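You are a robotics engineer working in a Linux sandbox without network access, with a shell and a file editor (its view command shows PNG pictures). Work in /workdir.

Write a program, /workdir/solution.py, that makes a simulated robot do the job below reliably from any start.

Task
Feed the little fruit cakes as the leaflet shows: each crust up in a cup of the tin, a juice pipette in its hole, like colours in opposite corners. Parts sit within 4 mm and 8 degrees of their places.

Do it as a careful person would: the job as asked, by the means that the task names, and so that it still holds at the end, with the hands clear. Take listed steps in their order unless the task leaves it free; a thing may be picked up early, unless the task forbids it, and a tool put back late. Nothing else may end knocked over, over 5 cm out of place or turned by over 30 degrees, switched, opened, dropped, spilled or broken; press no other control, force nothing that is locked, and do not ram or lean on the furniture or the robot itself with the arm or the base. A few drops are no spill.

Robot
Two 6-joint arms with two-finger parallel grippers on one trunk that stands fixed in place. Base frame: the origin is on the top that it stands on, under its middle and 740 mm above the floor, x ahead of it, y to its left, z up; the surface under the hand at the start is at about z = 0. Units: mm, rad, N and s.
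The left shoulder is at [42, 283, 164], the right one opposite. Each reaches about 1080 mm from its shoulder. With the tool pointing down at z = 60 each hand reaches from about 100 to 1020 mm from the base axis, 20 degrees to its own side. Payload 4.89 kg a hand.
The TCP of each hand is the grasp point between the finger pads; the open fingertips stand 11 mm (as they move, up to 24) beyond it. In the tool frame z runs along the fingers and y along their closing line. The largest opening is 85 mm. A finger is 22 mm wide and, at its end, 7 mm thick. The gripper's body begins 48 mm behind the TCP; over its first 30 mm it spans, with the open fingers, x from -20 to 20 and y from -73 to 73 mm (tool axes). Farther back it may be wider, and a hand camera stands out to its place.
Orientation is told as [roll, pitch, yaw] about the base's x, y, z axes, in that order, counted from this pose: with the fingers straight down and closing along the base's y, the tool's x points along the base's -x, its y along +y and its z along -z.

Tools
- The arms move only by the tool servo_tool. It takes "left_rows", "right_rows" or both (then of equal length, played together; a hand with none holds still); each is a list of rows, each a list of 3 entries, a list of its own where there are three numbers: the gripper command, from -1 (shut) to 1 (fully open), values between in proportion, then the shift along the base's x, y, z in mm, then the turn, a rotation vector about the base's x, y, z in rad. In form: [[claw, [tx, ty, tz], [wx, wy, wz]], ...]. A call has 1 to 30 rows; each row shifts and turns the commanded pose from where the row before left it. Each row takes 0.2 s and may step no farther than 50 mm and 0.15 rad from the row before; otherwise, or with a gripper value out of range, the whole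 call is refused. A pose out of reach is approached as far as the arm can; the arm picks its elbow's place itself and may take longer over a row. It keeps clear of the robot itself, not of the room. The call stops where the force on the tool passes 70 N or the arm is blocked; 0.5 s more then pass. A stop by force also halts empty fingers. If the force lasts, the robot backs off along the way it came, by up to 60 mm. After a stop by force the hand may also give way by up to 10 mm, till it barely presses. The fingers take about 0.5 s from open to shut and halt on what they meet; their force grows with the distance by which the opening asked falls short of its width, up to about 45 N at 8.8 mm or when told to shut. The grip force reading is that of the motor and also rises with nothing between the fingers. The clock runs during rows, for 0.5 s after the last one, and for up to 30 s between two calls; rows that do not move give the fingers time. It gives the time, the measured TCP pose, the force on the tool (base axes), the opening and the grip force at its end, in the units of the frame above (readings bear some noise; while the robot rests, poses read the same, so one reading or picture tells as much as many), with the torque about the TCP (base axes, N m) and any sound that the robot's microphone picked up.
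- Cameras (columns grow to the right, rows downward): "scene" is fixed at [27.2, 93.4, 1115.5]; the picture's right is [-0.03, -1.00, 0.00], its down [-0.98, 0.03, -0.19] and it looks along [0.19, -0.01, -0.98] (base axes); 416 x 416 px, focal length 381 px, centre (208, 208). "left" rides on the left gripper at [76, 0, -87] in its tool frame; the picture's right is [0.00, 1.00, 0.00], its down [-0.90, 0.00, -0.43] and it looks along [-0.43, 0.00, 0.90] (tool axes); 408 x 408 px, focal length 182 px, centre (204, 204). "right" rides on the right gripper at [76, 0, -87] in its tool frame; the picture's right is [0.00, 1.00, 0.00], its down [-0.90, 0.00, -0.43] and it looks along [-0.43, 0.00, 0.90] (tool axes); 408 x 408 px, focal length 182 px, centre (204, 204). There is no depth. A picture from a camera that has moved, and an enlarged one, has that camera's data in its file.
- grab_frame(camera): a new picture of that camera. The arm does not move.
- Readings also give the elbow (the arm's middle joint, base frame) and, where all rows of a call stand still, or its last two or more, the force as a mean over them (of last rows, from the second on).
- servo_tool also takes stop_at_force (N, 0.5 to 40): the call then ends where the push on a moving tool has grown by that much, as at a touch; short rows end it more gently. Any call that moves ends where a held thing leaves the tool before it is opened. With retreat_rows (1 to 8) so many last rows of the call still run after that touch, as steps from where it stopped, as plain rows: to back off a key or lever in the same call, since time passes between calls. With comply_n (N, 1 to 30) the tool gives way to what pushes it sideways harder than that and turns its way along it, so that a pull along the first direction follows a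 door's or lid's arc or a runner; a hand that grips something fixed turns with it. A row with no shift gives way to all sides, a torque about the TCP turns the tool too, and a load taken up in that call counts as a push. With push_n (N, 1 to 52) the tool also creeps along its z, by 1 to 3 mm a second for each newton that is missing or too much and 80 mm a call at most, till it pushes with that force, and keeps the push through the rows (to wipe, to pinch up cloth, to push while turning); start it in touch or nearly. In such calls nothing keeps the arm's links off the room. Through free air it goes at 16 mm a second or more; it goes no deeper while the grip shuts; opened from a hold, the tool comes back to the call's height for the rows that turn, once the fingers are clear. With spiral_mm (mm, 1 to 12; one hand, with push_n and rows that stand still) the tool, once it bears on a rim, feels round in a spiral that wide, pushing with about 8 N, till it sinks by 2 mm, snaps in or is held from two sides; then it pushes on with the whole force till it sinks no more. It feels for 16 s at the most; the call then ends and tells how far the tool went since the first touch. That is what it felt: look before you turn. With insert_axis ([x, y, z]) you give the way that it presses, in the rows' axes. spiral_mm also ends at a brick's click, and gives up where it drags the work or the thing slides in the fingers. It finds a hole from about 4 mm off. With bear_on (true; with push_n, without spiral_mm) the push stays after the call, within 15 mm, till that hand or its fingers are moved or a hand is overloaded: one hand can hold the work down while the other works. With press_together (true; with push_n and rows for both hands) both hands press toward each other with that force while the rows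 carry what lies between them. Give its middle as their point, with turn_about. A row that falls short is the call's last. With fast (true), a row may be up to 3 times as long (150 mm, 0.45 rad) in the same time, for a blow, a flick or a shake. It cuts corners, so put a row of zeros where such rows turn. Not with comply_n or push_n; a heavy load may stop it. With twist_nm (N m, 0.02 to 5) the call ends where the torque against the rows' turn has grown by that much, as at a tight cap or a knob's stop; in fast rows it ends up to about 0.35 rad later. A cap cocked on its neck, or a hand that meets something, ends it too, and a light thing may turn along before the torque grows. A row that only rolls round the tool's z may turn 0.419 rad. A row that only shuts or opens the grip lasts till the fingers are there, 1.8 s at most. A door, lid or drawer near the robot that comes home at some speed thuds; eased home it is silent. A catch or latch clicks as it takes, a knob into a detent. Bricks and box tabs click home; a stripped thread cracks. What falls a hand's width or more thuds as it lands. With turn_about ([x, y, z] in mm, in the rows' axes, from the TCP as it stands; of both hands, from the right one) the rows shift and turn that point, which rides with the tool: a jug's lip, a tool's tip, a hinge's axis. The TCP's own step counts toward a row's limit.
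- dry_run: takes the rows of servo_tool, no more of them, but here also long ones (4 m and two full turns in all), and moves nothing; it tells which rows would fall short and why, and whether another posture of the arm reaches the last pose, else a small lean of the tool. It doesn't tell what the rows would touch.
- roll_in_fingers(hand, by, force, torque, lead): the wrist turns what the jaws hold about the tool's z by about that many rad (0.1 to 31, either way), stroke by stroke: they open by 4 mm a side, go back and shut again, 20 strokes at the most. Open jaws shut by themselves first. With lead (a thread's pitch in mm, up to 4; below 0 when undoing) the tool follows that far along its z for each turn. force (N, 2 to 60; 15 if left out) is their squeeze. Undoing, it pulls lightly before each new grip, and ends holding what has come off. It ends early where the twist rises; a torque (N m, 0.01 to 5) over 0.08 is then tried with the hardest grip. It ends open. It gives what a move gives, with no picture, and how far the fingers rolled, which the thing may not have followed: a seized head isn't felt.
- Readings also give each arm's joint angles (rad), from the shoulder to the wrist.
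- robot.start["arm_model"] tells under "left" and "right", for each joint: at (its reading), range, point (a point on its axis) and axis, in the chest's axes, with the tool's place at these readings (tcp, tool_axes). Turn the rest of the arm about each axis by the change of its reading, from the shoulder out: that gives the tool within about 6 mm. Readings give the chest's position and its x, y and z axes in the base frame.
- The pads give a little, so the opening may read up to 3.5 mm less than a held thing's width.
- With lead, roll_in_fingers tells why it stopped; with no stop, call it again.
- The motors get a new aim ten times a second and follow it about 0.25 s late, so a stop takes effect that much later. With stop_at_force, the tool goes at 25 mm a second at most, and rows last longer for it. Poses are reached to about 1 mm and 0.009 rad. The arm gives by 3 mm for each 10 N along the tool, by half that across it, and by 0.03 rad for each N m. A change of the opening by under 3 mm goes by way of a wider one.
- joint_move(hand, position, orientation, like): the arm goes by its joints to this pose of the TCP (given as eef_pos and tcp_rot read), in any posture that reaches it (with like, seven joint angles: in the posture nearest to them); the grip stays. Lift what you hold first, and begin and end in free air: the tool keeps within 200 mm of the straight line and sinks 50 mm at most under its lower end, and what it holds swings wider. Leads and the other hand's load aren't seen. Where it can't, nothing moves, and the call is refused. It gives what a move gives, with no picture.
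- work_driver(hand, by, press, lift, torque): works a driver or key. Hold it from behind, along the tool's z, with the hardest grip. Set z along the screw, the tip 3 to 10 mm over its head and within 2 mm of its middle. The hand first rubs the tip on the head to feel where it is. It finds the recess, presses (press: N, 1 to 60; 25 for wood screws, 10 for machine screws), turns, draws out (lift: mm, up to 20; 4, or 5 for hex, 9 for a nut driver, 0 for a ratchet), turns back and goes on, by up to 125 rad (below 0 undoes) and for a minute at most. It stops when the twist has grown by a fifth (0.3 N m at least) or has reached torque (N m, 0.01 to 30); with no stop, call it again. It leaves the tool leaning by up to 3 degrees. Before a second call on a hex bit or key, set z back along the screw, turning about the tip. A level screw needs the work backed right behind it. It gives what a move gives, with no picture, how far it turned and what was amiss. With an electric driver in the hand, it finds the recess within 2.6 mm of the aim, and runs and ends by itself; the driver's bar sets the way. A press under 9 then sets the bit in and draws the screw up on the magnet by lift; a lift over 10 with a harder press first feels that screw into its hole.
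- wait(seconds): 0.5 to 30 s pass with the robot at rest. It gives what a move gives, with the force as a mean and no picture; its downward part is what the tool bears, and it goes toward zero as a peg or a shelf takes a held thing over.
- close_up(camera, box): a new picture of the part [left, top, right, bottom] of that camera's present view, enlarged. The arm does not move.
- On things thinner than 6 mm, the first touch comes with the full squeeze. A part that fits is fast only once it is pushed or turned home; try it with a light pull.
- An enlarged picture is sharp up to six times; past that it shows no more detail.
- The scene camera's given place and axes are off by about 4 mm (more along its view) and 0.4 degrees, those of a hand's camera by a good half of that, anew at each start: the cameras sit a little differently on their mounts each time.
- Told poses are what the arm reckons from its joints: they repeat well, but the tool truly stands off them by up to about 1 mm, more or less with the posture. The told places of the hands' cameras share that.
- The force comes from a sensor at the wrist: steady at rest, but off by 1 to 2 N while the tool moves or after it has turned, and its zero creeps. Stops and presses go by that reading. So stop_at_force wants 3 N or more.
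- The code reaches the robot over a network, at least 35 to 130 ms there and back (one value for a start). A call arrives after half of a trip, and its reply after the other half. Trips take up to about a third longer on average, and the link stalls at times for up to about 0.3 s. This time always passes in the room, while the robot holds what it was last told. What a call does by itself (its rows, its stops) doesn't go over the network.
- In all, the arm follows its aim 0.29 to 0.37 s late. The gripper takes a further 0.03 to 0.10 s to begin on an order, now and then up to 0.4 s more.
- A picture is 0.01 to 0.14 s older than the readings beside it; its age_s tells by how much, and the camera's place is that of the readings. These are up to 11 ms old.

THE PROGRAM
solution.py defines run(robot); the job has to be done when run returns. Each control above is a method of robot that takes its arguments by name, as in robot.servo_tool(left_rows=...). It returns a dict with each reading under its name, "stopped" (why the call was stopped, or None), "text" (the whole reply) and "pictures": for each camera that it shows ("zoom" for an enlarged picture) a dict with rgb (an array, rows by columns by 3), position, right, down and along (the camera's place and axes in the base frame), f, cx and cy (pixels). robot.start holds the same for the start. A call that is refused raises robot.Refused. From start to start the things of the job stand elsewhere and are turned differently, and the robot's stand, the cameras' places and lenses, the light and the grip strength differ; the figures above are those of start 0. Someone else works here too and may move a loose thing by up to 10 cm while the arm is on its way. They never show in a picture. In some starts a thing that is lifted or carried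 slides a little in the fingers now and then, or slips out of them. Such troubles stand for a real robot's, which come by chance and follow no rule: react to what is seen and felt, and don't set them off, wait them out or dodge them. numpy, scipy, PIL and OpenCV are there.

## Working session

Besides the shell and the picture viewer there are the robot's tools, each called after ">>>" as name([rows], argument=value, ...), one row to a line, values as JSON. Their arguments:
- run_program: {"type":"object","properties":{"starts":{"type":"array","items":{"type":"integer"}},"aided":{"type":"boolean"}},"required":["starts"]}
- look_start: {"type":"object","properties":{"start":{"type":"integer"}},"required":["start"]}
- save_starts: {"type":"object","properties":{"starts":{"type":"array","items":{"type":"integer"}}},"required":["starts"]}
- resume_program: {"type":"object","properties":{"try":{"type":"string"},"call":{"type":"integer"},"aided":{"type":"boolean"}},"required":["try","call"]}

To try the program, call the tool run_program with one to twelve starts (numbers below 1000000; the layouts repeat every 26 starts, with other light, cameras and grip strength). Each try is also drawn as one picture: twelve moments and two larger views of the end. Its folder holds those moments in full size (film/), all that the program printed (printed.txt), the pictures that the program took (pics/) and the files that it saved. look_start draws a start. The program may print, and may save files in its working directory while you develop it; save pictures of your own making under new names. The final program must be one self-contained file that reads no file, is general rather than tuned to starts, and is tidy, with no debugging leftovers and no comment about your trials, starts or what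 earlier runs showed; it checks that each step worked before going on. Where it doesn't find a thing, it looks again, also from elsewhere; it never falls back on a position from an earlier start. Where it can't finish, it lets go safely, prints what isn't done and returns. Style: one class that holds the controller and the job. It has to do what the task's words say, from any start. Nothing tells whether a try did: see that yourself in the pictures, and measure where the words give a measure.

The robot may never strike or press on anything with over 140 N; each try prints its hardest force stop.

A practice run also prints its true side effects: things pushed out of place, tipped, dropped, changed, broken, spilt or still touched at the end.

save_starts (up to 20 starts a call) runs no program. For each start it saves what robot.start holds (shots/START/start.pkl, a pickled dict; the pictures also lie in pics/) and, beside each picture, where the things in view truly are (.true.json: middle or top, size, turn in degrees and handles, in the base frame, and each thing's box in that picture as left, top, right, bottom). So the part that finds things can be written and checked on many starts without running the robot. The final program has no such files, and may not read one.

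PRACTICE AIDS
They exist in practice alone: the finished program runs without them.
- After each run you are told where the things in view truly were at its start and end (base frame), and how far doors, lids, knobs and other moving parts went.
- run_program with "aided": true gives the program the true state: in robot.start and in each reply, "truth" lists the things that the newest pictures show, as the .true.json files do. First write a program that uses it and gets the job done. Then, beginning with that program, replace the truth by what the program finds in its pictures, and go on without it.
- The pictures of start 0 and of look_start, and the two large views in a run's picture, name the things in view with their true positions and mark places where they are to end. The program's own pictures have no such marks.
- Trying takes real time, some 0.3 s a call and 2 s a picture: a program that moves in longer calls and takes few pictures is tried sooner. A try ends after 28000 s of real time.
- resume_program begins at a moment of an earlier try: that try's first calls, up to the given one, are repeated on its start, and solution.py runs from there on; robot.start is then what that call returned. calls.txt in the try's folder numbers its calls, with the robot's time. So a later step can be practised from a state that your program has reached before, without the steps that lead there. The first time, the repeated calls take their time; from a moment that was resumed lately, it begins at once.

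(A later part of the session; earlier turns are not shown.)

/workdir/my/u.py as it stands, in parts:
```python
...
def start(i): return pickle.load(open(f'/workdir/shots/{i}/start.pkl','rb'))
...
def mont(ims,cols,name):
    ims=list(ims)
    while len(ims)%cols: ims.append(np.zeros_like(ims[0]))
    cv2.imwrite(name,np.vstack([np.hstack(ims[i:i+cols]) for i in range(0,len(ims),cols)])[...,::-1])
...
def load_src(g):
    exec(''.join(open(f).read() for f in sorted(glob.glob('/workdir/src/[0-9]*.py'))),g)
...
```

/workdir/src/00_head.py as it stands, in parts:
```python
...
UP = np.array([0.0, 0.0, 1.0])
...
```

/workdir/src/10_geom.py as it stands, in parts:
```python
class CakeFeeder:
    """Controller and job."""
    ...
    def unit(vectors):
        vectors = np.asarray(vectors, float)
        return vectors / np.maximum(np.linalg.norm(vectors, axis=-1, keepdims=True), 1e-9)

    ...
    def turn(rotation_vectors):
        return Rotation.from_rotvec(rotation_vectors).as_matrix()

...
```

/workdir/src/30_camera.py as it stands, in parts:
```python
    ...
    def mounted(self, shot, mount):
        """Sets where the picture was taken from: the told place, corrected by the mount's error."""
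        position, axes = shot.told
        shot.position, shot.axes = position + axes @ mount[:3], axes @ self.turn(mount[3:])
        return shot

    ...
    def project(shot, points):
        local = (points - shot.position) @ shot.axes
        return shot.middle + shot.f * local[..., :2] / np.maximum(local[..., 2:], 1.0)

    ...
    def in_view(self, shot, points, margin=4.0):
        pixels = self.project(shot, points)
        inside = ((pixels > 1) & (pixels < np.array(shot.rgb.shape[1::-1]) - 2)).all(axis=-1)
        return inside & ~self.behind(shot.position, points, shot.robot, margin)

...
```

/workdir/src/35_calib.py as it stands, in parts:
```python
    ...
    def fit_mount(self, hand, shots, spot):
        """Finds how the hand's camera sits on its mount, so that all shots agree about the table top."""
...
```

>>> run_program(starts=[26,29,31,32,36,37,39,41,42,44,45,48], aided=true)

```text
start 26: the program ran to its end; ended at 85 s after 49 calls; force stops 0; side effects: none; picture: runs/009_start26/film.png
truly, at the start (base frame, mm): four cup tin middle [325.0, 124.0, 14.0], turned -83.0 degrees; apple juice pipette middle [184.0, -33.0, 37.0], turned -94.0 degrees; little fruit cake middle [175.0, 154.0, 25.0], turned -127.0 degrees; grape juice pipette middle [228.0, -36.0, 37.0], turned -94.0 degrees; little fruit cake middle [413.0, 306.0, 26.0], turned -109.0 degrees; apple juice pipette middle [316.0, -40.0, 37.0], turned -94.0 degrees; little fruit cake middle [299.0, 484.0, 33.0], turned 117.0 degrees; grape juice pipette middle [271.0, -39.0, 37.0], turned -94.0 degrees; cake feeding leaflet middle [597.0, 173.0, 133.0], turned -88.0 degrees; cooling board middle [265.0, 372.0, 9.0], turned -94.0 degrees
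truly, at the end (base frame, mm): four cup tin middle [325.0, 124.0, 14.0], turned -83.0 degrees; little fruit cake middle [191.0, 538.0, 26.0], turned -180.0 degrees; apple juice pipette middle [184.0, -33.0, 37.0], turned -94.0 degrees; little fruit cake middle [175.0, 154.0, 25.0], turned -127.0 degrees; grape juice pipette middle [228.0, -36.0, 37.0], turned -94.0 degrees; little fruit cake middle [413.0, 306.0, 26.0], turned -109.0 degrees; apple juice pipette middle [316.0, -40.0, 37.0], turned -94.0 degrees; little fruit cake middle [299.0, 484.0, 33.0], turned 117.0 degrees; grape juice pipette middle [271.0, -39.0, 37.0], turned -94.0 degrees; cooling board middle [265.0, 372.0, 9.0], turned -94.0 degrees; cake feeding leaflet middle [597.0, 173.0, 133.0], turned -88.0 degrees

start 29: the program ran to its end; ended at 86 s after 49 calls; force stops 0; side effects: none; picture: runs/009_start29/film.png
truly, at the start (base frame, mm): four cup tin middle [286.0, 25.0, 14.0], turned -92.0 degrees; little fruit cake middle [182.0, 342.0, 33.0], turned 119.0 degrees; little fruit cake middle [131.0, 205.0, 43.0], turned -6.0 degrees; little fruit cake middle [-2.0, 255.0, 25.0], turned -72.0 degrees; apple juice pipette middle [264.0, -124.0, 37.0], turned -69.0 degrees; little fruit cake middle [267.0, 315.0, 25.0], turned 88.0 degrees; grape juice pipette middle [223.0, -141.0, 37.0], turned -69.0 degrees; cake feeding leaflet middle [530.0, 123.0, 133.0], turned -101.0 degrees
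truly, at the end (base frame, mm): four cup tin middle [286.0, 25.0, 14.0], turned -92.0 degrees; little fruit cake middle [182.0, 342.0, 33.0], turned 119.0 degrees; apple juice pipette middle [140.0, -172.0, 37.0], turned -69.0 degrees; little fruit cake middle [131.0, 205.0, 43.0], turned -6.0 degrees; grape juice pipette middle [182.0, -156.0, 37.0], turned -69.0 degrees; little fruit cake middle [-2.0, 255.0, 25.0], turned -72.0 degrees; apple juice pipette middle [264.0, -124.0, 37.0], turned -69.0 degrees; little fruit cake middle [267.0, 315.0, 25.0], turned 88.0 degrees; grape juice pipette middle [223.0, -141.0, 37.0], turned -69.0 degrees; cooling board middle [127.0, 242.0, 9.0], turned -110.0 degrees; cake feeding leaflet middle [530.0, 123.0, 133.0], turned -101.0 degrees; pipette rack middle [203.0, -148.0, 15.0], turned -69.0 degrees

start 31: the program ran to its end; ended at 84 s after 49 calls; force stops 0; side effects: none; picture: runs/009_start31/film.png
truly, at the start (base frame, mm): four cup tin middle [312.0, 8.0, 14.0], turned -88.0 degrees; little fruit cake middle [174.0, 281.0, 43.0], turned 100.0 degrees; little fruit cake middle [272.0, 202.0, 43.0], turned 64.0 degrees; little fruit cake middle [281.0, 333.0, 33.0], turned -52.0 degrees; apple juice pipette middle [283.0, -141.0, 37.0], turned -97.0 degrees; little fruit cake middle [158.0, 42.0, 25.0], turned 97.0 degrees; cake feeding leaflet middle [564.0, 54.0, 133.0], turned -90.0 degrees; pipette rack middle [218.0, -134.0, 15.0], turned -97.0 degrees; cooling board middle [238.0, 221.0, 9.0], turned -93.0 degrees
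truly, at the end (base frame, mm): four cup tin middle [312.0, 8.0, 14.0], turned -88.0 degrees; little fruit cake middle [174.0, 281.0, 43.0], turned 100.0 degrees; apple juice pipette middle [151.0, -125.0, 37.0], turned -97.0 degrees; little fruit cake middle [272.0, 202.0, 43.0], turned 64.0 degrees; grape juice pipette middle [195.0, -131.0, 37.0], turned -97.0 degrees; little fruit cake middle [281.0, 333.0, 33.0], turned -52.0 degrees; apple juice pipette middle [283.0, -141.0, 37.0], turned -97.0 degrees; little fruit cake middle [158.0, 42.0, 25.0], turned 97.0 degrees; grape juice pipette middle [239.0, -137.0, 37.0], turned -97.0 degrees; cooling board middle [238.0, 221.0, 9.0], turned -93.0 degrees; cake feeding leaflet middle [564.0, 54.0, 133.0], turned -90.0 degrees; pipette rack middle [218.0, -134.0, 15.0], turned -97.0 degrees

start 32: the program ran to its end; ended at 78 s after 49 calls; force stops 0; side effects: none; picture: runs/009_start32/film.png
truly, at the start (base frame, mm): four cup tin middle [354.0, -24.0, 14.0], turned -87.0 degrees; little fruit cake middle [335.0, 129.0, 26.0], turned 95.0 degrees; apple juice pipette middle [269.0, -189.0, 37.0], turned -76.0 degrees; little fruit cake middle [178.0, 1.0, 25.0], turned -73.0 degrees; grape juice pipette middle [312.0, -178.0, 37.0], turned -76.0 degrees; little fruit cake middle [166.0, -119.0, 25.0], turned 70.0 degrees; apple juice pipette middle [398.0, -156.0, 37.0], turned -76.0 degrees; little fruit cake middle [273.0, 272.0, 43.0], turned -144.0 degrees; grape juice pipette middle [355.0, -168.0, 37.0], turned -76.0 degrees; cake feeding leaflet middle [585.0, 79.0, 133.0], turned -96.0 degrees
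truly, at the end (base frame, mm): four cup tin middle [354.0, -24.0, 14.0], turned -87.0 degrees; little fruit cake middle [335.0, 129.0, 26.0], turned 95.0 degrees; apple juice pipette middle [269.0, -189.0, 37.0], turned -76.0 degrees; little fruit cake middle [178.0, 1.0, 25.0], turned -73.0 degrees; grape juice pipette middle [312.0, -178.0, 37.0], turned -76.0 degrees; little fruit cake middle [166.0, -119.0, 25.0], turned 70.0 degrees; apple juice pipette middle [398.0, -156.0, 37.0], turned -76.0 degrees; little fruit cake middle [273.0, 272.0, 43.0], turned -144.0 degrees; grape juice pipette middle [355.0, -168.0, 37.0], turned -76.0 degrees; cooling board middle [195.0, 200.0, 9.0], turned -96.0 degrees; cake feeding leaflet middle [585.0, 79.0, 133.0], turned -96.0 degrees; pipette rack middle [334.0, -172.0, 15.0], turned -76.0 degrees

start 36: the program ran to its end; ended at 82 s after 49 calls; force stops 0; side effects: none; picture: runs/009_start36/film.png
truly, at the start (base frame, mm): four cup tin middle [312.0, 86.0, 14.0], turned -87.0 degrees; little fruit cake middle [334.0, 495.0, 25.0], turned -137.0 degrees; apple juice pipette middle [232.0, -101.0, 37.0], turned -96.0 degrees; little fruit cake middle [165.0, 206.0, 25.0], turned -127.0 degrees; little fruit cake middle [313.0, 248.0, 43.0], turned 179.0 degrees; apple juice pipette middle [363.0, -113.0, 37.0], turned -96.0 degrees; little fruit cake middle [436.0, 446.0, 26.0], turned -24.0 degrees; grape juice pipette middle [319.0, -110.0, 37.0], turned -96.0 degrees; cake feeding leaflet middle [581.0, 23.0, 133.0], turned -100.0 degrees; cooling board middle [336.0, 323.0, 9.0], turned -96.0 degrees; pipette rack middle [298.0, -108.0, 15.0], turned -96.0 degrees
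truly, at the end (base frame, mm): four cup tin middle [312.0, 86.0, 14.0], turned -87.0 degrees; little fruit cake middle [334.0, 495.0, 25.0], turned -137.0 degrees; apple juice pipette middle [232.0, -101.0, 37.0], turned -96.0 degrees; little fruit cake middle [165.0, 206.0, 25.0], turned -127.0 degrees; grape juice pipette middle [275.0, -106.0, 37.0], turned -96.0 degrees; little fruit cake middle [313.0, 248.0, 43.0], turned 179.0 degrees; apple juice pipette middle [363.0, -113.0, 37.0], turned -96.0 degrees; little fruit cake middle [436.0, 446.0, 26.0], turned -24.0 degrees; grape juice pipette middle [319.0, -110.0, 37.0], turned -96.0 degrees; cooling board middle [336.0, 323.0, 9.0], turned -96.0 degrees

start 37: the program ran to its end; ended at 84 s after 49 calls; force stops 0; side effects: none; picture: runs/009_start37/film.png
truly, at the start (base frame, mm): four cup tin middle [279.0, 79.0, 14.0], turned 8.0 degrees; little fruit cake middle [107.0, 188.0, 25.0], turned -70.0 degrees; apple juice pipette middle [246.0, -113.0, 37.0], turned -89.0 degrees; little fruit cake middle [251.0, 258.0, 43.0], turned -19.0 degrees; grape juice pipette middle [290.0, -112.0, 37.0], turned -89.0 degrees; apple juice pipette middle [378.0, -109.0, 37.0], turned -89.0 degrees; little fruit cake middle [374.0, 479.0, 25.0], turned -97.0 degrees; grape juice pipette middle [334.0, -111.0, 37.0], turned -89.0 degrees; cake feeding leaflet middle [539.0, 109.0, 133.0], turned -96.0 degrees; cooling board middle [297.0, 295.0, 9.0], turned -96.0 degrees
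truly, at the end (base frame, mm): four cup tin middle [279.0, 79.0, 14.0], turned 8.0 degrees; little fruit cake middle [107.0, 188.0, 25.0], turned -70.0 degrees; apple juice pipette middle [246.0, -113.0, 37.0], turned -89.0 degrees; little fruit cake middle [251.0, 258.0, 43.0], turned -19.0 degrees; grape juice pipette middle [290.0, -112.0, 37.0], turned -89.0 degrees; apple juice pipette middle [378.0, -109.0, 37.0], turned -89.0 degrees; little fruit cake middle [374.0, 479.0, 25.0], turned -97.0 degrees; grape juice pipette middle [334.0, -111.0, 37.0], turned -89.0 degrees; cooling board middle [297.0, 295.0, 9.0], turned -96.0 degrees; cake feeding leaflet middle [539.0, 109.0, 133.0], turned -96.0 degrees

start 39: the program ran to its end; ended at 85 s after 49 calls; force stops 0; side effects: none; picture: runs/009_start39/film.png
truly, at the start (base frame, mm): four cup tin middle [153.0, 93.0, 14.0], turned -87.0 degrees; little fruit cake middle [346.0, 155.0, 25.0], turned 77.0 degrees; apple juice pipette middle [247.0, -101.0, 37.0], turned -78.0 degrees; little fruit cake middle [287.0, 261.0, 43.0], turned 82.0 degrees; grape juice pipette middle [291.0, -91.0, 37.0], turned -78.0 degrees; little fruit cake middle [290.0, 387.0, 43.0], turned 28.0 degrees; apple juice pipette middle [376.0, -71.0, 37.0], turned -78.0 degrees; little fruit cake middle [385.0, 24.0, 25.0], turned -47.0 degrees; grape juice pipette middle [333.0, -82.0, 37.0], turned -78.0 degrees; cake feeding leaflet middle [583.0, 58.0, 133.0], turned -102.0 degrees; pipette rack middle [313.0, -86.0, 15.0], turned -78.0 degrees; cooling board middle [240.0, 338.0, 9.0], turned -123.0 degrees
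truly, at the end (base frame, mm): four cup tin middle [153.0, 93.0, 14.0], turned -87.0 degrees; little fruit cake middle [346.0, 155.0, 25.0], turned 77.0 degrees; apple juice pipette middle [247.0, -101.0, 37.0], turned -78.0 degrees; little fruit cake middle [287.0, 261.0, 43.0], turned 82.0 degrees; grape juice pipette middle [291.0, -91.0, 37.0], turned -78.0 degrees; little fruit cake middle [290.0, 387.0, 43.0], turned 28.0 degrees; apple juice pipette middle [376.0, -71.0, 37.0], turned -78.0 degrees; little fruit cake middle [385.0, 24.0, 25.0], turned -47.0 degrees; grape juice pipette middle [333.0, -82.0, 37.0], turned -78.0 degrees; cooling board middle [240.0, 338.0, 9.0], turned -123.0 degrees; cake feeding leaflet middle [583.0, 58.0, 133.0], turned -102.0 degrees

start 41: the program ran to its end; ended at 85 s after 49 calls; force stops 0; side effects: none; picture: runs/009_start41/film.png
truly, at the start (base frame, mm): four cup tin middle [286.0, 27.0, 14.0], turned -87.0 degrees; little fruit cake middle [309.0, 364.0, 25.0], turned -80.0 degrees; apple juice pipette middle [163.0, -123.0, 37.0], turned -126.0 degrees; little fruit cake middle [110.0, 94.0, 25.0], turned 107.0 degrees; grape juice pipette middle [199.0, -149.0, 37.0], turned -126.0 degrees; little fruit cake middle [117.0, 1.0, 25.0], turned -113.0 degrees; apple juice pipette middle [271.0, -200.0, 37.0], turned -126.0 degrees; little fruit cake middle [374.0, 374.0, 26.0], turned -68.0 degrees; grape juice pipette middle [234.0, -175.0, 37.0], turned -126.0 degrees; cake feeding leaflet middle [519.0, -13.0, 133.0], turned -89.0 degrees; cooling board middle [253.0, 225.0, 9.0], turned -90.0 degrees; pipette rack middle [218.0, -162.0, 15.0], turned -126.0 degrees
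truly, at the end (base frame, mm): four cup tin middle [286.0, 27.0, 14.0], turned -87.0 degrees; little fruit cake middle [309.0, 364.0, 25.0], turned -80.0 degrees; apple juice pipette middle [163.0, -123.0, 37.0], turned -126.0 degrees; little fruit cake middle [110.0, 94.0, 25.0], turned 107.0 degrees; grape juice pipette middle [199.0, -149.0, 37.0], turned -126.0 degrees; little fruit cake middle [117.0, 1.0, 25.0], turned -113.0 degrees; apple juice pipette middle [271.0, -200.0, 37.0], turned -126.0 degrees; little fruit cake middle [374.0, 374.0, 26.0], turned -68.0 degrees; grape juice pipette middle [234.0, -175.0, 37.0], turned -126.0 degrees; cooling board middle [253.0, 225.0, 9.0], turned -90.0 degrees; cake feeding leaflet middle [519.0, -13.0, 133.0], turned -89.0 degrees

start 42: the program ran to its end; ended at 79 s after 49 calls; force stops 0; side effects: none; picture: runs/009_start42/film.png
truly, at the start (base frame, mm): four cup tin middle [244.0, 71.0, 14.0], turned 81.0 degrees; little fruit cake middle [421.0, 209.0, 43.0], turned -175.0 degrees; little fruit cake middle [178.0, 211.0, 25.0], turned 178.0 degrees; little fruit cake middle [305.0, 224.0, 43.0], turned -73.0 degrees; apple juice pipette middle [406.0, -131.0, 37.0], turned -114.0 degrees; little fruit cake middle [393.0, 116.0, 25.0], turned -60.0 degrees; grape juice pipette middle [365.0, -113.0, 37.0], turned -114.0 degrees; cake feeding leaflet middle [593.0, 157.0, 133.0], turned -97.0 degrees; pipette rack middle [346.0, -104.0, 15.0], turned -114.0 degrees; cooling board middle [332.0, 286.0, 9.0], turned -89.0 degrees
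truly, at the end (base frame, mm): four cup tin middle [244.0, 71.0, 14.0], turned 81.0 degrees; little fruit cake middle [421.0, 209.0, 43.0], turned -175.0 degrees; apple juice pipette middle [285.0, -77.0, 37.0], turned -114.0 degrees; little fruit cake middle [178.0, 211.0, 25.0], turned 178.0 degrees; grape juice pipette middle [325.0, -95.0, 37.0], turned -114.0 degrees; little fruit cake middle [305.0, 224.0, 43.0], turned -73.0 degrees; apple juice pipette middle [406.0, -131.0, 37.0], turned -114.0 degrees; little fruit cake middle [393.0, 116.0, 25.0], turned -60.0 degrees; grape juice pipette middle [365.0, -113.0, 37.0], turned -114.0 degrees; cooling board middle [332.0, 286.0, 9.0], turned -89.0 degrees; cake feeding leaflet middle [593.0, 157.0, 133.0], turned -97.0 degrees; pipette rack middle [346.0, -104.0, 15.0], turned -114.0 degrees

start 44: the program ran to its end; ended at 85 s after 49 calls; force stops 0; side effects: none; picture: runs/009_start44/film.png
truly, at the start (base frame, mm): four cup tin middle [187.0, 76.0, 14.0], turned -79.0 degrees; little fruit cake middle [438.0, 347.0, 26.0], turned 96.0 degrees; little fruit cake middle [368.0, 155.0, 25.0], turned 91.0 degrees; little fruit cake middle [228.0, 412.0, 25.0], turned 32.0 degrees; little fruit cake middle [172.0, 321.0, 25.0], turned 135.0 degrees; cake feeding leaflet middle [568.0, 238.0, 133.0], turned -87.0 degrees
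truly, at the end (base frame, mm): four cup tin middle [187.0, 76.0, 14.0], turned -79.0 degrees; little fruit cake middle [438.0, 347.0, 26.0], turned 96.0 degrees; apple juice pipette middle [224.0, -124.0, 37.0], turned -71.0 degrees; little fruit cake middle [368.0, 155.0, 25.0], turned 91.0 degrees; grape juice pipette middle [265.0, -109.0, 37.0], turned -71.0 degrees; little fruit cake middle [228.0, 412.0, 25.0], turned 32.0 degrees; apple juice pipette middle [348.0, -79.0, 37.0], turned -71.0 degrees; little fruit cake middle [172.0, 321.0, 25.0], turned 135.0 degrees; grape juice pipette middle [307.0, -95.0, 37.0], turned -71.0 degrees; cooling board middle [315.0, 285.0, 9.0], turned -90.0 degrees; cake feeding leaflet middle [568.0, 238.0, 133.0], turned -87.0 degrees; pipette rack middle [287.0, -101.0, 15.0], turned -71.0 degrees

start 45: the program ran to its end; ended at 89 s after 49 calls; force stops 0; side effects: none; picture: runs/009_start45/film.png
truly, at the start (base frame, mm): four cup tin middle [265.0, 25.0, 14.0], turned -90.0 degrees; little fruit cake middle [145.0, 212.0, 25.0], turned -57.0 degrees; apple juice pipette middle [157.0, -184.0, 37.0], turned -62.0 degrees; little fruit cake middle [107.0, 61.0, 25.0], turned -24.0 degrees; grape juice pipette middle [196.0, -163.0, 37.0], turned -62.0 degrees; little fruit cake middle [347.0, 361.0, 25.0], turned -170.0 degrees; apple juice pipette middle [273.0, -120.0, 37.0], turned -62.0 degrees; little fruit cake middle [268.0, 164.0, 43.0], turned -128.0 degrees; grape juice pipette middle [235.0, -142.0, 37.0], turned -62.0 degrees; cake feeding leaflet middle [500.0, 172.0, 133.0], turned -89.0 degrees; pipette rack middle [216.0, -152.0, 15.0], turned -62.0 degrees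; cooling board middle [265.0, 235.0, 9.0], turned -90.0 degrees
truly, at the end (base frame, mm): four cup tin middle [265.0, 25.0, 14.0], turned -90.0 degrees; little fruit cake middle [145.0, 212.0, 25.0], turned -57.0 degrees; apple juice pipette middle [157.0, -184.0, 37.0], turned -62.0 degrees; little fruit cake middle [107.0, 61.0, 25.0], turned -24.0 degrees; grape juice pipette middle [196.0, -163.0, 37.0], turned -62.0 degrees; little fruit cake middle [347.0, 361.0, 25.0], turned -170.0 degrees; apple juice pipette middle [273.0, -120.0, 37.0], turned -62.0 degrees; little fruit cake middle [268.0, 164.0, 43.0], turned -128.0 degrees; grape juice pipette middle [235.0, -142.0, 37.0], turned -62.0 degrees; cooling board middle [265.0, 235.0, 9.0], turned -90.0 degrees; cake feeding leaflet middle [500.0, 172.0, 133.0], turned -89.0 degrees

start 48: the program ran to its end; ended at 88 s after 49 calls; force stops 0; side effects: none; picture: runs/009_start48/film.png
truly, at the start (base frame, mm): four cup tin middle [270.0, 165.0, 14.0], turned -85.0 degrees; little fruit cake middle [187.0, 581.0, 26.0], turned -135.0 degrees; little fruit cake middle [137.0, 316.0, 25.0], turned 173.0 degrees; little fruit cake middle [121.0, 215.0, 25.0], turned -98.0 degrees; little fruit cake middle [343.0, 464.0, 43.0], turned 54.0 degrees; cake feeding leaflet middle [546.0, 205.0, 133.0], turned -88.0 degrees; cooling board middle [286.0, 402.0, 9.0], turned -92.0 degrees
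truly, at the end (base frame, mm): four cup tin middle [270.0, 165.0, 14.0], turned -85.0 degrees; little fruit cake middle [187.0, 581.0, 26.0], turned -135.0 degrees; apple juice pipette middle [186.0, 7.0, 37.0], turned -101.0 degrees; grape juice pipette middle [230.0, -1.0, 37.0], turned -101.0 degrees; little fruit cake middle [121.0, 215.0, 25.0], turned -98.0 degrees; apple juice pipette middle [317.0, -17.0, 37.0], turned -101.0 degrees; little fruit cake middle [343.0, 464.0, 43.0], turned 54.0 degrees; grape juice pipette middle [273.0, -9.0, 37.0], turned -101.0 degrees; cooling board middle [286.0, 402.0, 9.0], turned -92.0 degrees; cake feeding leaflet middle [546.0, 205.0, 133.0], turned -88.0 degrees
```

```bash
cd /workdir; tail -n 5 runs/009*/log.txt
```

```text
tail: cannot open 'runs/009*/log.txt' for reading: No such file or directory
```

```bash
cd /workdir/my; cat > t4.py <<'E'
from u import *
load_src(globals())
_l=least_squares
def least_squares(*a,**k):
    r=_l(*a,**k); print(len(r.fun),np.median(np.abs(r.fun)).round(2),end=' | '); return r
D={}; ims=[]
for f in sorted(glob.glob('../runs/009*/out.pkl')):
    i=int(f.split('start')[1].split('/')[0]); o=pickle.load(open(f,'rb')); c=CakeFeeder(Record(start=start(i%26)))
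    c.fit_mount('left',o['cal'],np.array([320.,-180])); m=c.mount['left']; print(i,m[:3],m[3:]*1000)
    for s in o['survey']+[s for p,S in o['parts'] for s in S]: c.mounted(s,m)
    o['mount']=m; D[i]=o
    ims+=[cv2.resize(a.rgb,(200,200),interpolation=cv2.INTER_AREA) for a in (o['survey'][0],o['parts'][i%2][1][0],o['parts'][-1][1][0])]
pickle.dump(D,open('D.pkl','wb')); mont(ims,6,'a.png')
E
python3 t4.py
```

```text
5976 0.1 | 5986 0.1 | 26 [-0.24  1.59 -2.41] [2.   2.57 1.66]
4210 0.14 | 4186 0.13 | 29 [-1.1   1.39 -3.34] [ 0.21  0.42 -4.03]
3842 0.17 | 3730 0.16 | 31 [-0.31  2.41  4.78] [ 6.51  0.61 -1.87]
2820 0.12 | 2834 0.11 | 32 [-0.44 -0.5  -2.24] [2.21 1.6  1.33]
4048 0.18 | 4022 0.18 | 36 [ 2.36 -0.99  4.78] [ 1.66 -2.58 -0.19]
4608 0.12 | 4624 0.12 | 37 [ 0.59 -0.48 -1.01] [-3.28  2.04 -4.87]
4692 0.13 | 4668 0.12 | 39 [-2.38 -1.02  0.26] [-0.44  1.92  2.47]
2778 0.11 | 2790 0.09 | 41 [-0.83 -1.82  0.6 ] [-1.36  1.   -5.81]
4984 0.11 | 4908 0.1 | 42 [-2.37  1.24  1.29] [ 0.69 -2.51 -1.33]
4912 0.09 | 4798 0.07 | 44 [2.55 1.01 1.01] [-0.72 -4.38 -2.31]
4282 0.08 | 4270 0.07 | 45 [ 2.3   0.47 -5.64] [ 0.16  0.81 -0.45]
6362 0.12 | 6410 0.11 | 48 [ 0.76 -0.4   0.21] [ 3.63 -4.19  2.45]
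```

View /workdir/my/a.png

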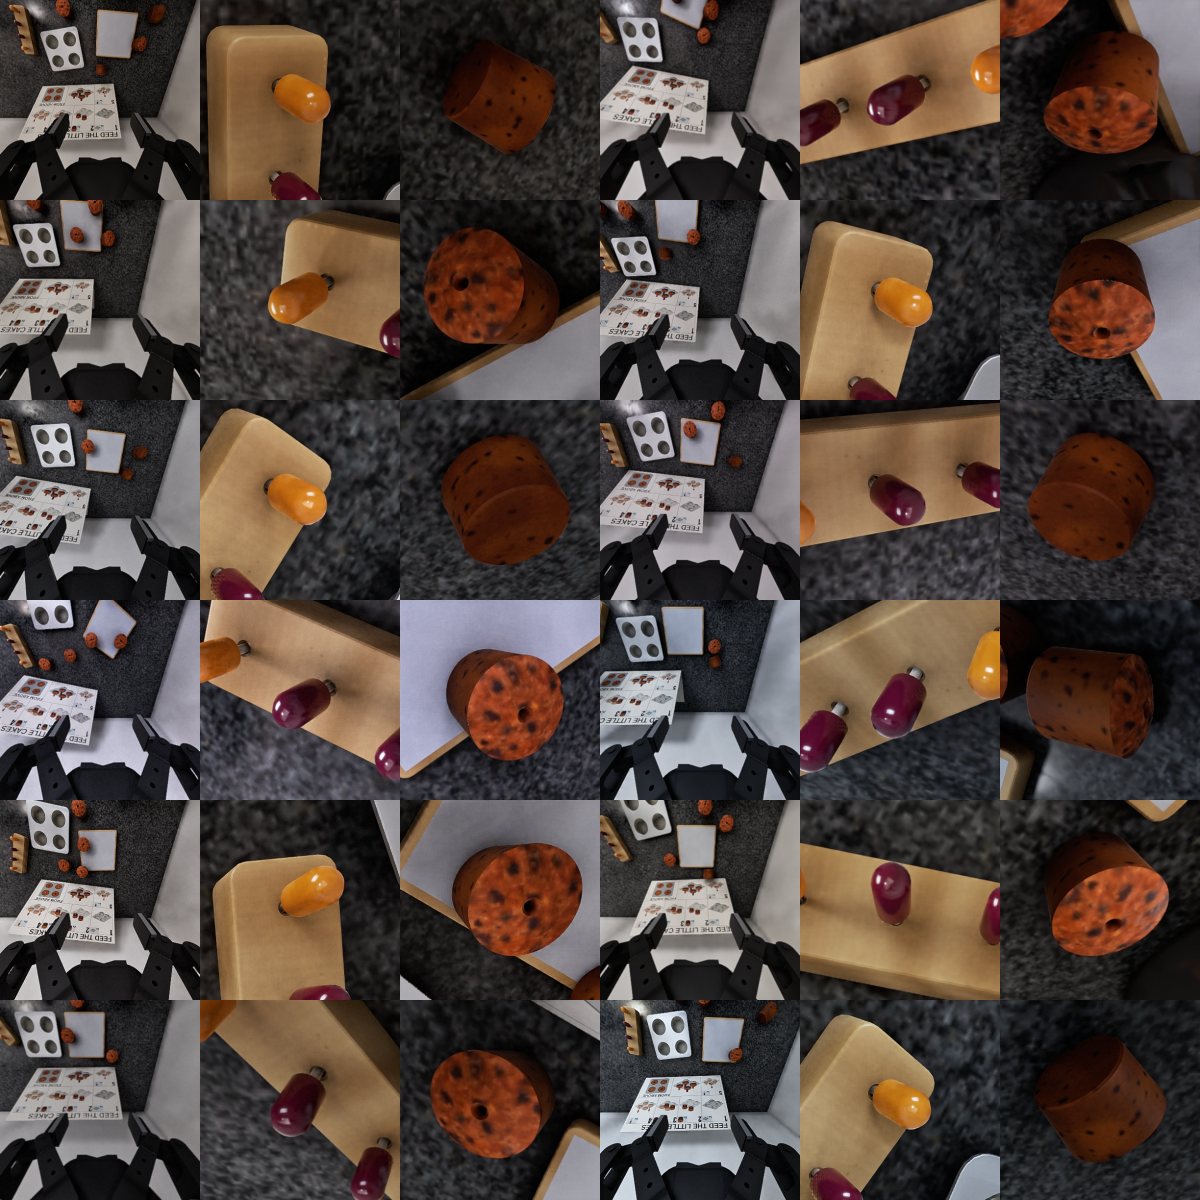

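```bash
cd /workdir/my; cat > t5.py <<'E'
from u import *
load_src(globals())
D=pickle.load(open('D.pkl','rb')); c=CakeFeeder(Record(start=start(0)))
from collections import defaultdict
A=defaultdict(list)
for i,o in D.items():
    px=o['survey'][0].rgb.reshape(-1,3).astype(float); b=px[(px.min(1)>90)&(np.ptp(px,axis=1)<.3*px.max(1))]; w=np.median(b,0); print(i,w,end=' ')
    def hsv(s): return cv2.cvtColor((cv2.GaussianBlur(s.rgb.astype(np.float32),(0,0),.8)/w).astype(np.float32),cv2.COLOR_RGB2HSV)
    def add(n,s,P):
        P=P[c.in_view(s,P)]
        if len(P):
            u=np.round(c.project(s,P)).astype(int); v=hsv(s)[u[:,1],u[:,0]]; v[:,0]=(v[:,0]+180)%360-180; A[n].append(v)
    sp=c.unit(np.random.randn(300,3))
    for p,S in o['parts']:
        for tag,SS in (('z',S),('s',o['survey'])):
            for s in SS: add(p.kind+tag,s,p.centre+(sp*22 if p.kind=='cake' else 22*UP+sp*(6 if tag=='z' else 4)))
    for t in o['T']:
        R=c.turn([0,0,np.radians(t['yaw'])]); P=np.array(t['centre']); U=np.random.uniform(-1,1,(200,3))
        for s in o['survey']:
            if 'rack' in t['name']:
                add('wood',s,P+(U*[2,80,0]+[17,0,15])@R.T); add('woodside',s,P+(U*[0,80,8]+[-24,0,0])@R.T); add('granite',s,P+(U*[50,80,0]+[120,0,-15])@R.T)
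            if 'tin' in t['name']: add('tin',s,P+(U*[75,5,0]+[0,0,13])@R.T); add('cup',s,P+(U*[18,18,0]+[42,42,13])@R.T)
            if 'board' in t['name']: add('board',s,P+(U*[20,20,0]+[0,0,9])@R.T)
print()
for n in sorted(A): print(n.ljust(9),*np.percentile(np.vstack(A[n]),[2,15,50,85,98],axis=0).T)
E
python3 t5.py
```

```text
26 [149. 142. 141.] 29 [158. 153. 153.] 31 [151. 144. 141.] 32 [154. 150. 152.] 36 [155. 154. 158.] 37 [159. 154. 161.] 39 [167. 165. 182.] 41 [152. 160. 174.] 42 [167. 163. 167.] 44 [166. 162. 156.] 45 [139. 136. 138.] 48 [167. 173. 184.] 
apples    [23.86 25.61 27.47 30.39 34.96] [0.49 0.62 0.74 0.83 0.9 ] [0.64 0.77 0.98 1.23 1.38]
applez    [24.66 26.68 28.93 33.   36.15] [0.43 0.75 0.84 0.92 0.96] [0.7  0.84 1.11 1.28 1.43]
board     [-149.19 -142.51 -137.56 -132.94 -110.49] [0.04 0.05 0.06 0.08 0.09] [0.71 0.93 1.05 1.15 1.22]
cakes     [ 8.9  15.11 16.94 18.2  21.02] [0.67 0.74 0.81 0.89 0.94] [0.17 0.39 0.66 0.88 1.04]
cakez     [ 7.69 14.39 17.08 19.43 22.02] [0.58 0.73 0.82 0.9  0.94] [0.18 0.34 0.65 0.94 1.13]
cup       [28.24 35.22 41.36 47.15 56.44] [0.06 0.09 0.11 0.15 0.2 ] [0.27 0.35 0.47 0.61 0.77]
granite   [-167.9  -145.8  -108.61   31.08  160.43] [0.01 0.02 0.03 0.06 0.13] [0.18 0.3  0.41 0.53 0.71]
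grapes    [-16.94 -13.34  -3.85   7.33  14.95] [0.27 0.41 0.57 0.7  0.83] [0.23 0.28 0.41 0.57 0.73]
grapez    [-22.6  -19.51 -16.18 -11.01   2.94] [0.22 0.51 0.7  0.88 0.93] [0.25 0.34 0.46 0.58 0.97]
tin       [-176.65 -165.03 -147.86   60.61  175.96] [0.01 0.02 0.03 0.06 0.07] [0.86 0.98 1.18 1.35 1.53]
wood      [-1.49 25.71 31.69 34.33 36.05] [0.35 0.41 0.46 0.55 0.88] [0.28 0.72 0.95 1.1  1.25]
woodside  [24.71 28.84 31.17 32.66 34.28] [0.36 0.47 0.59 0.71 0.81] [0.18 0.25 0.34 0.54 0.73]
```

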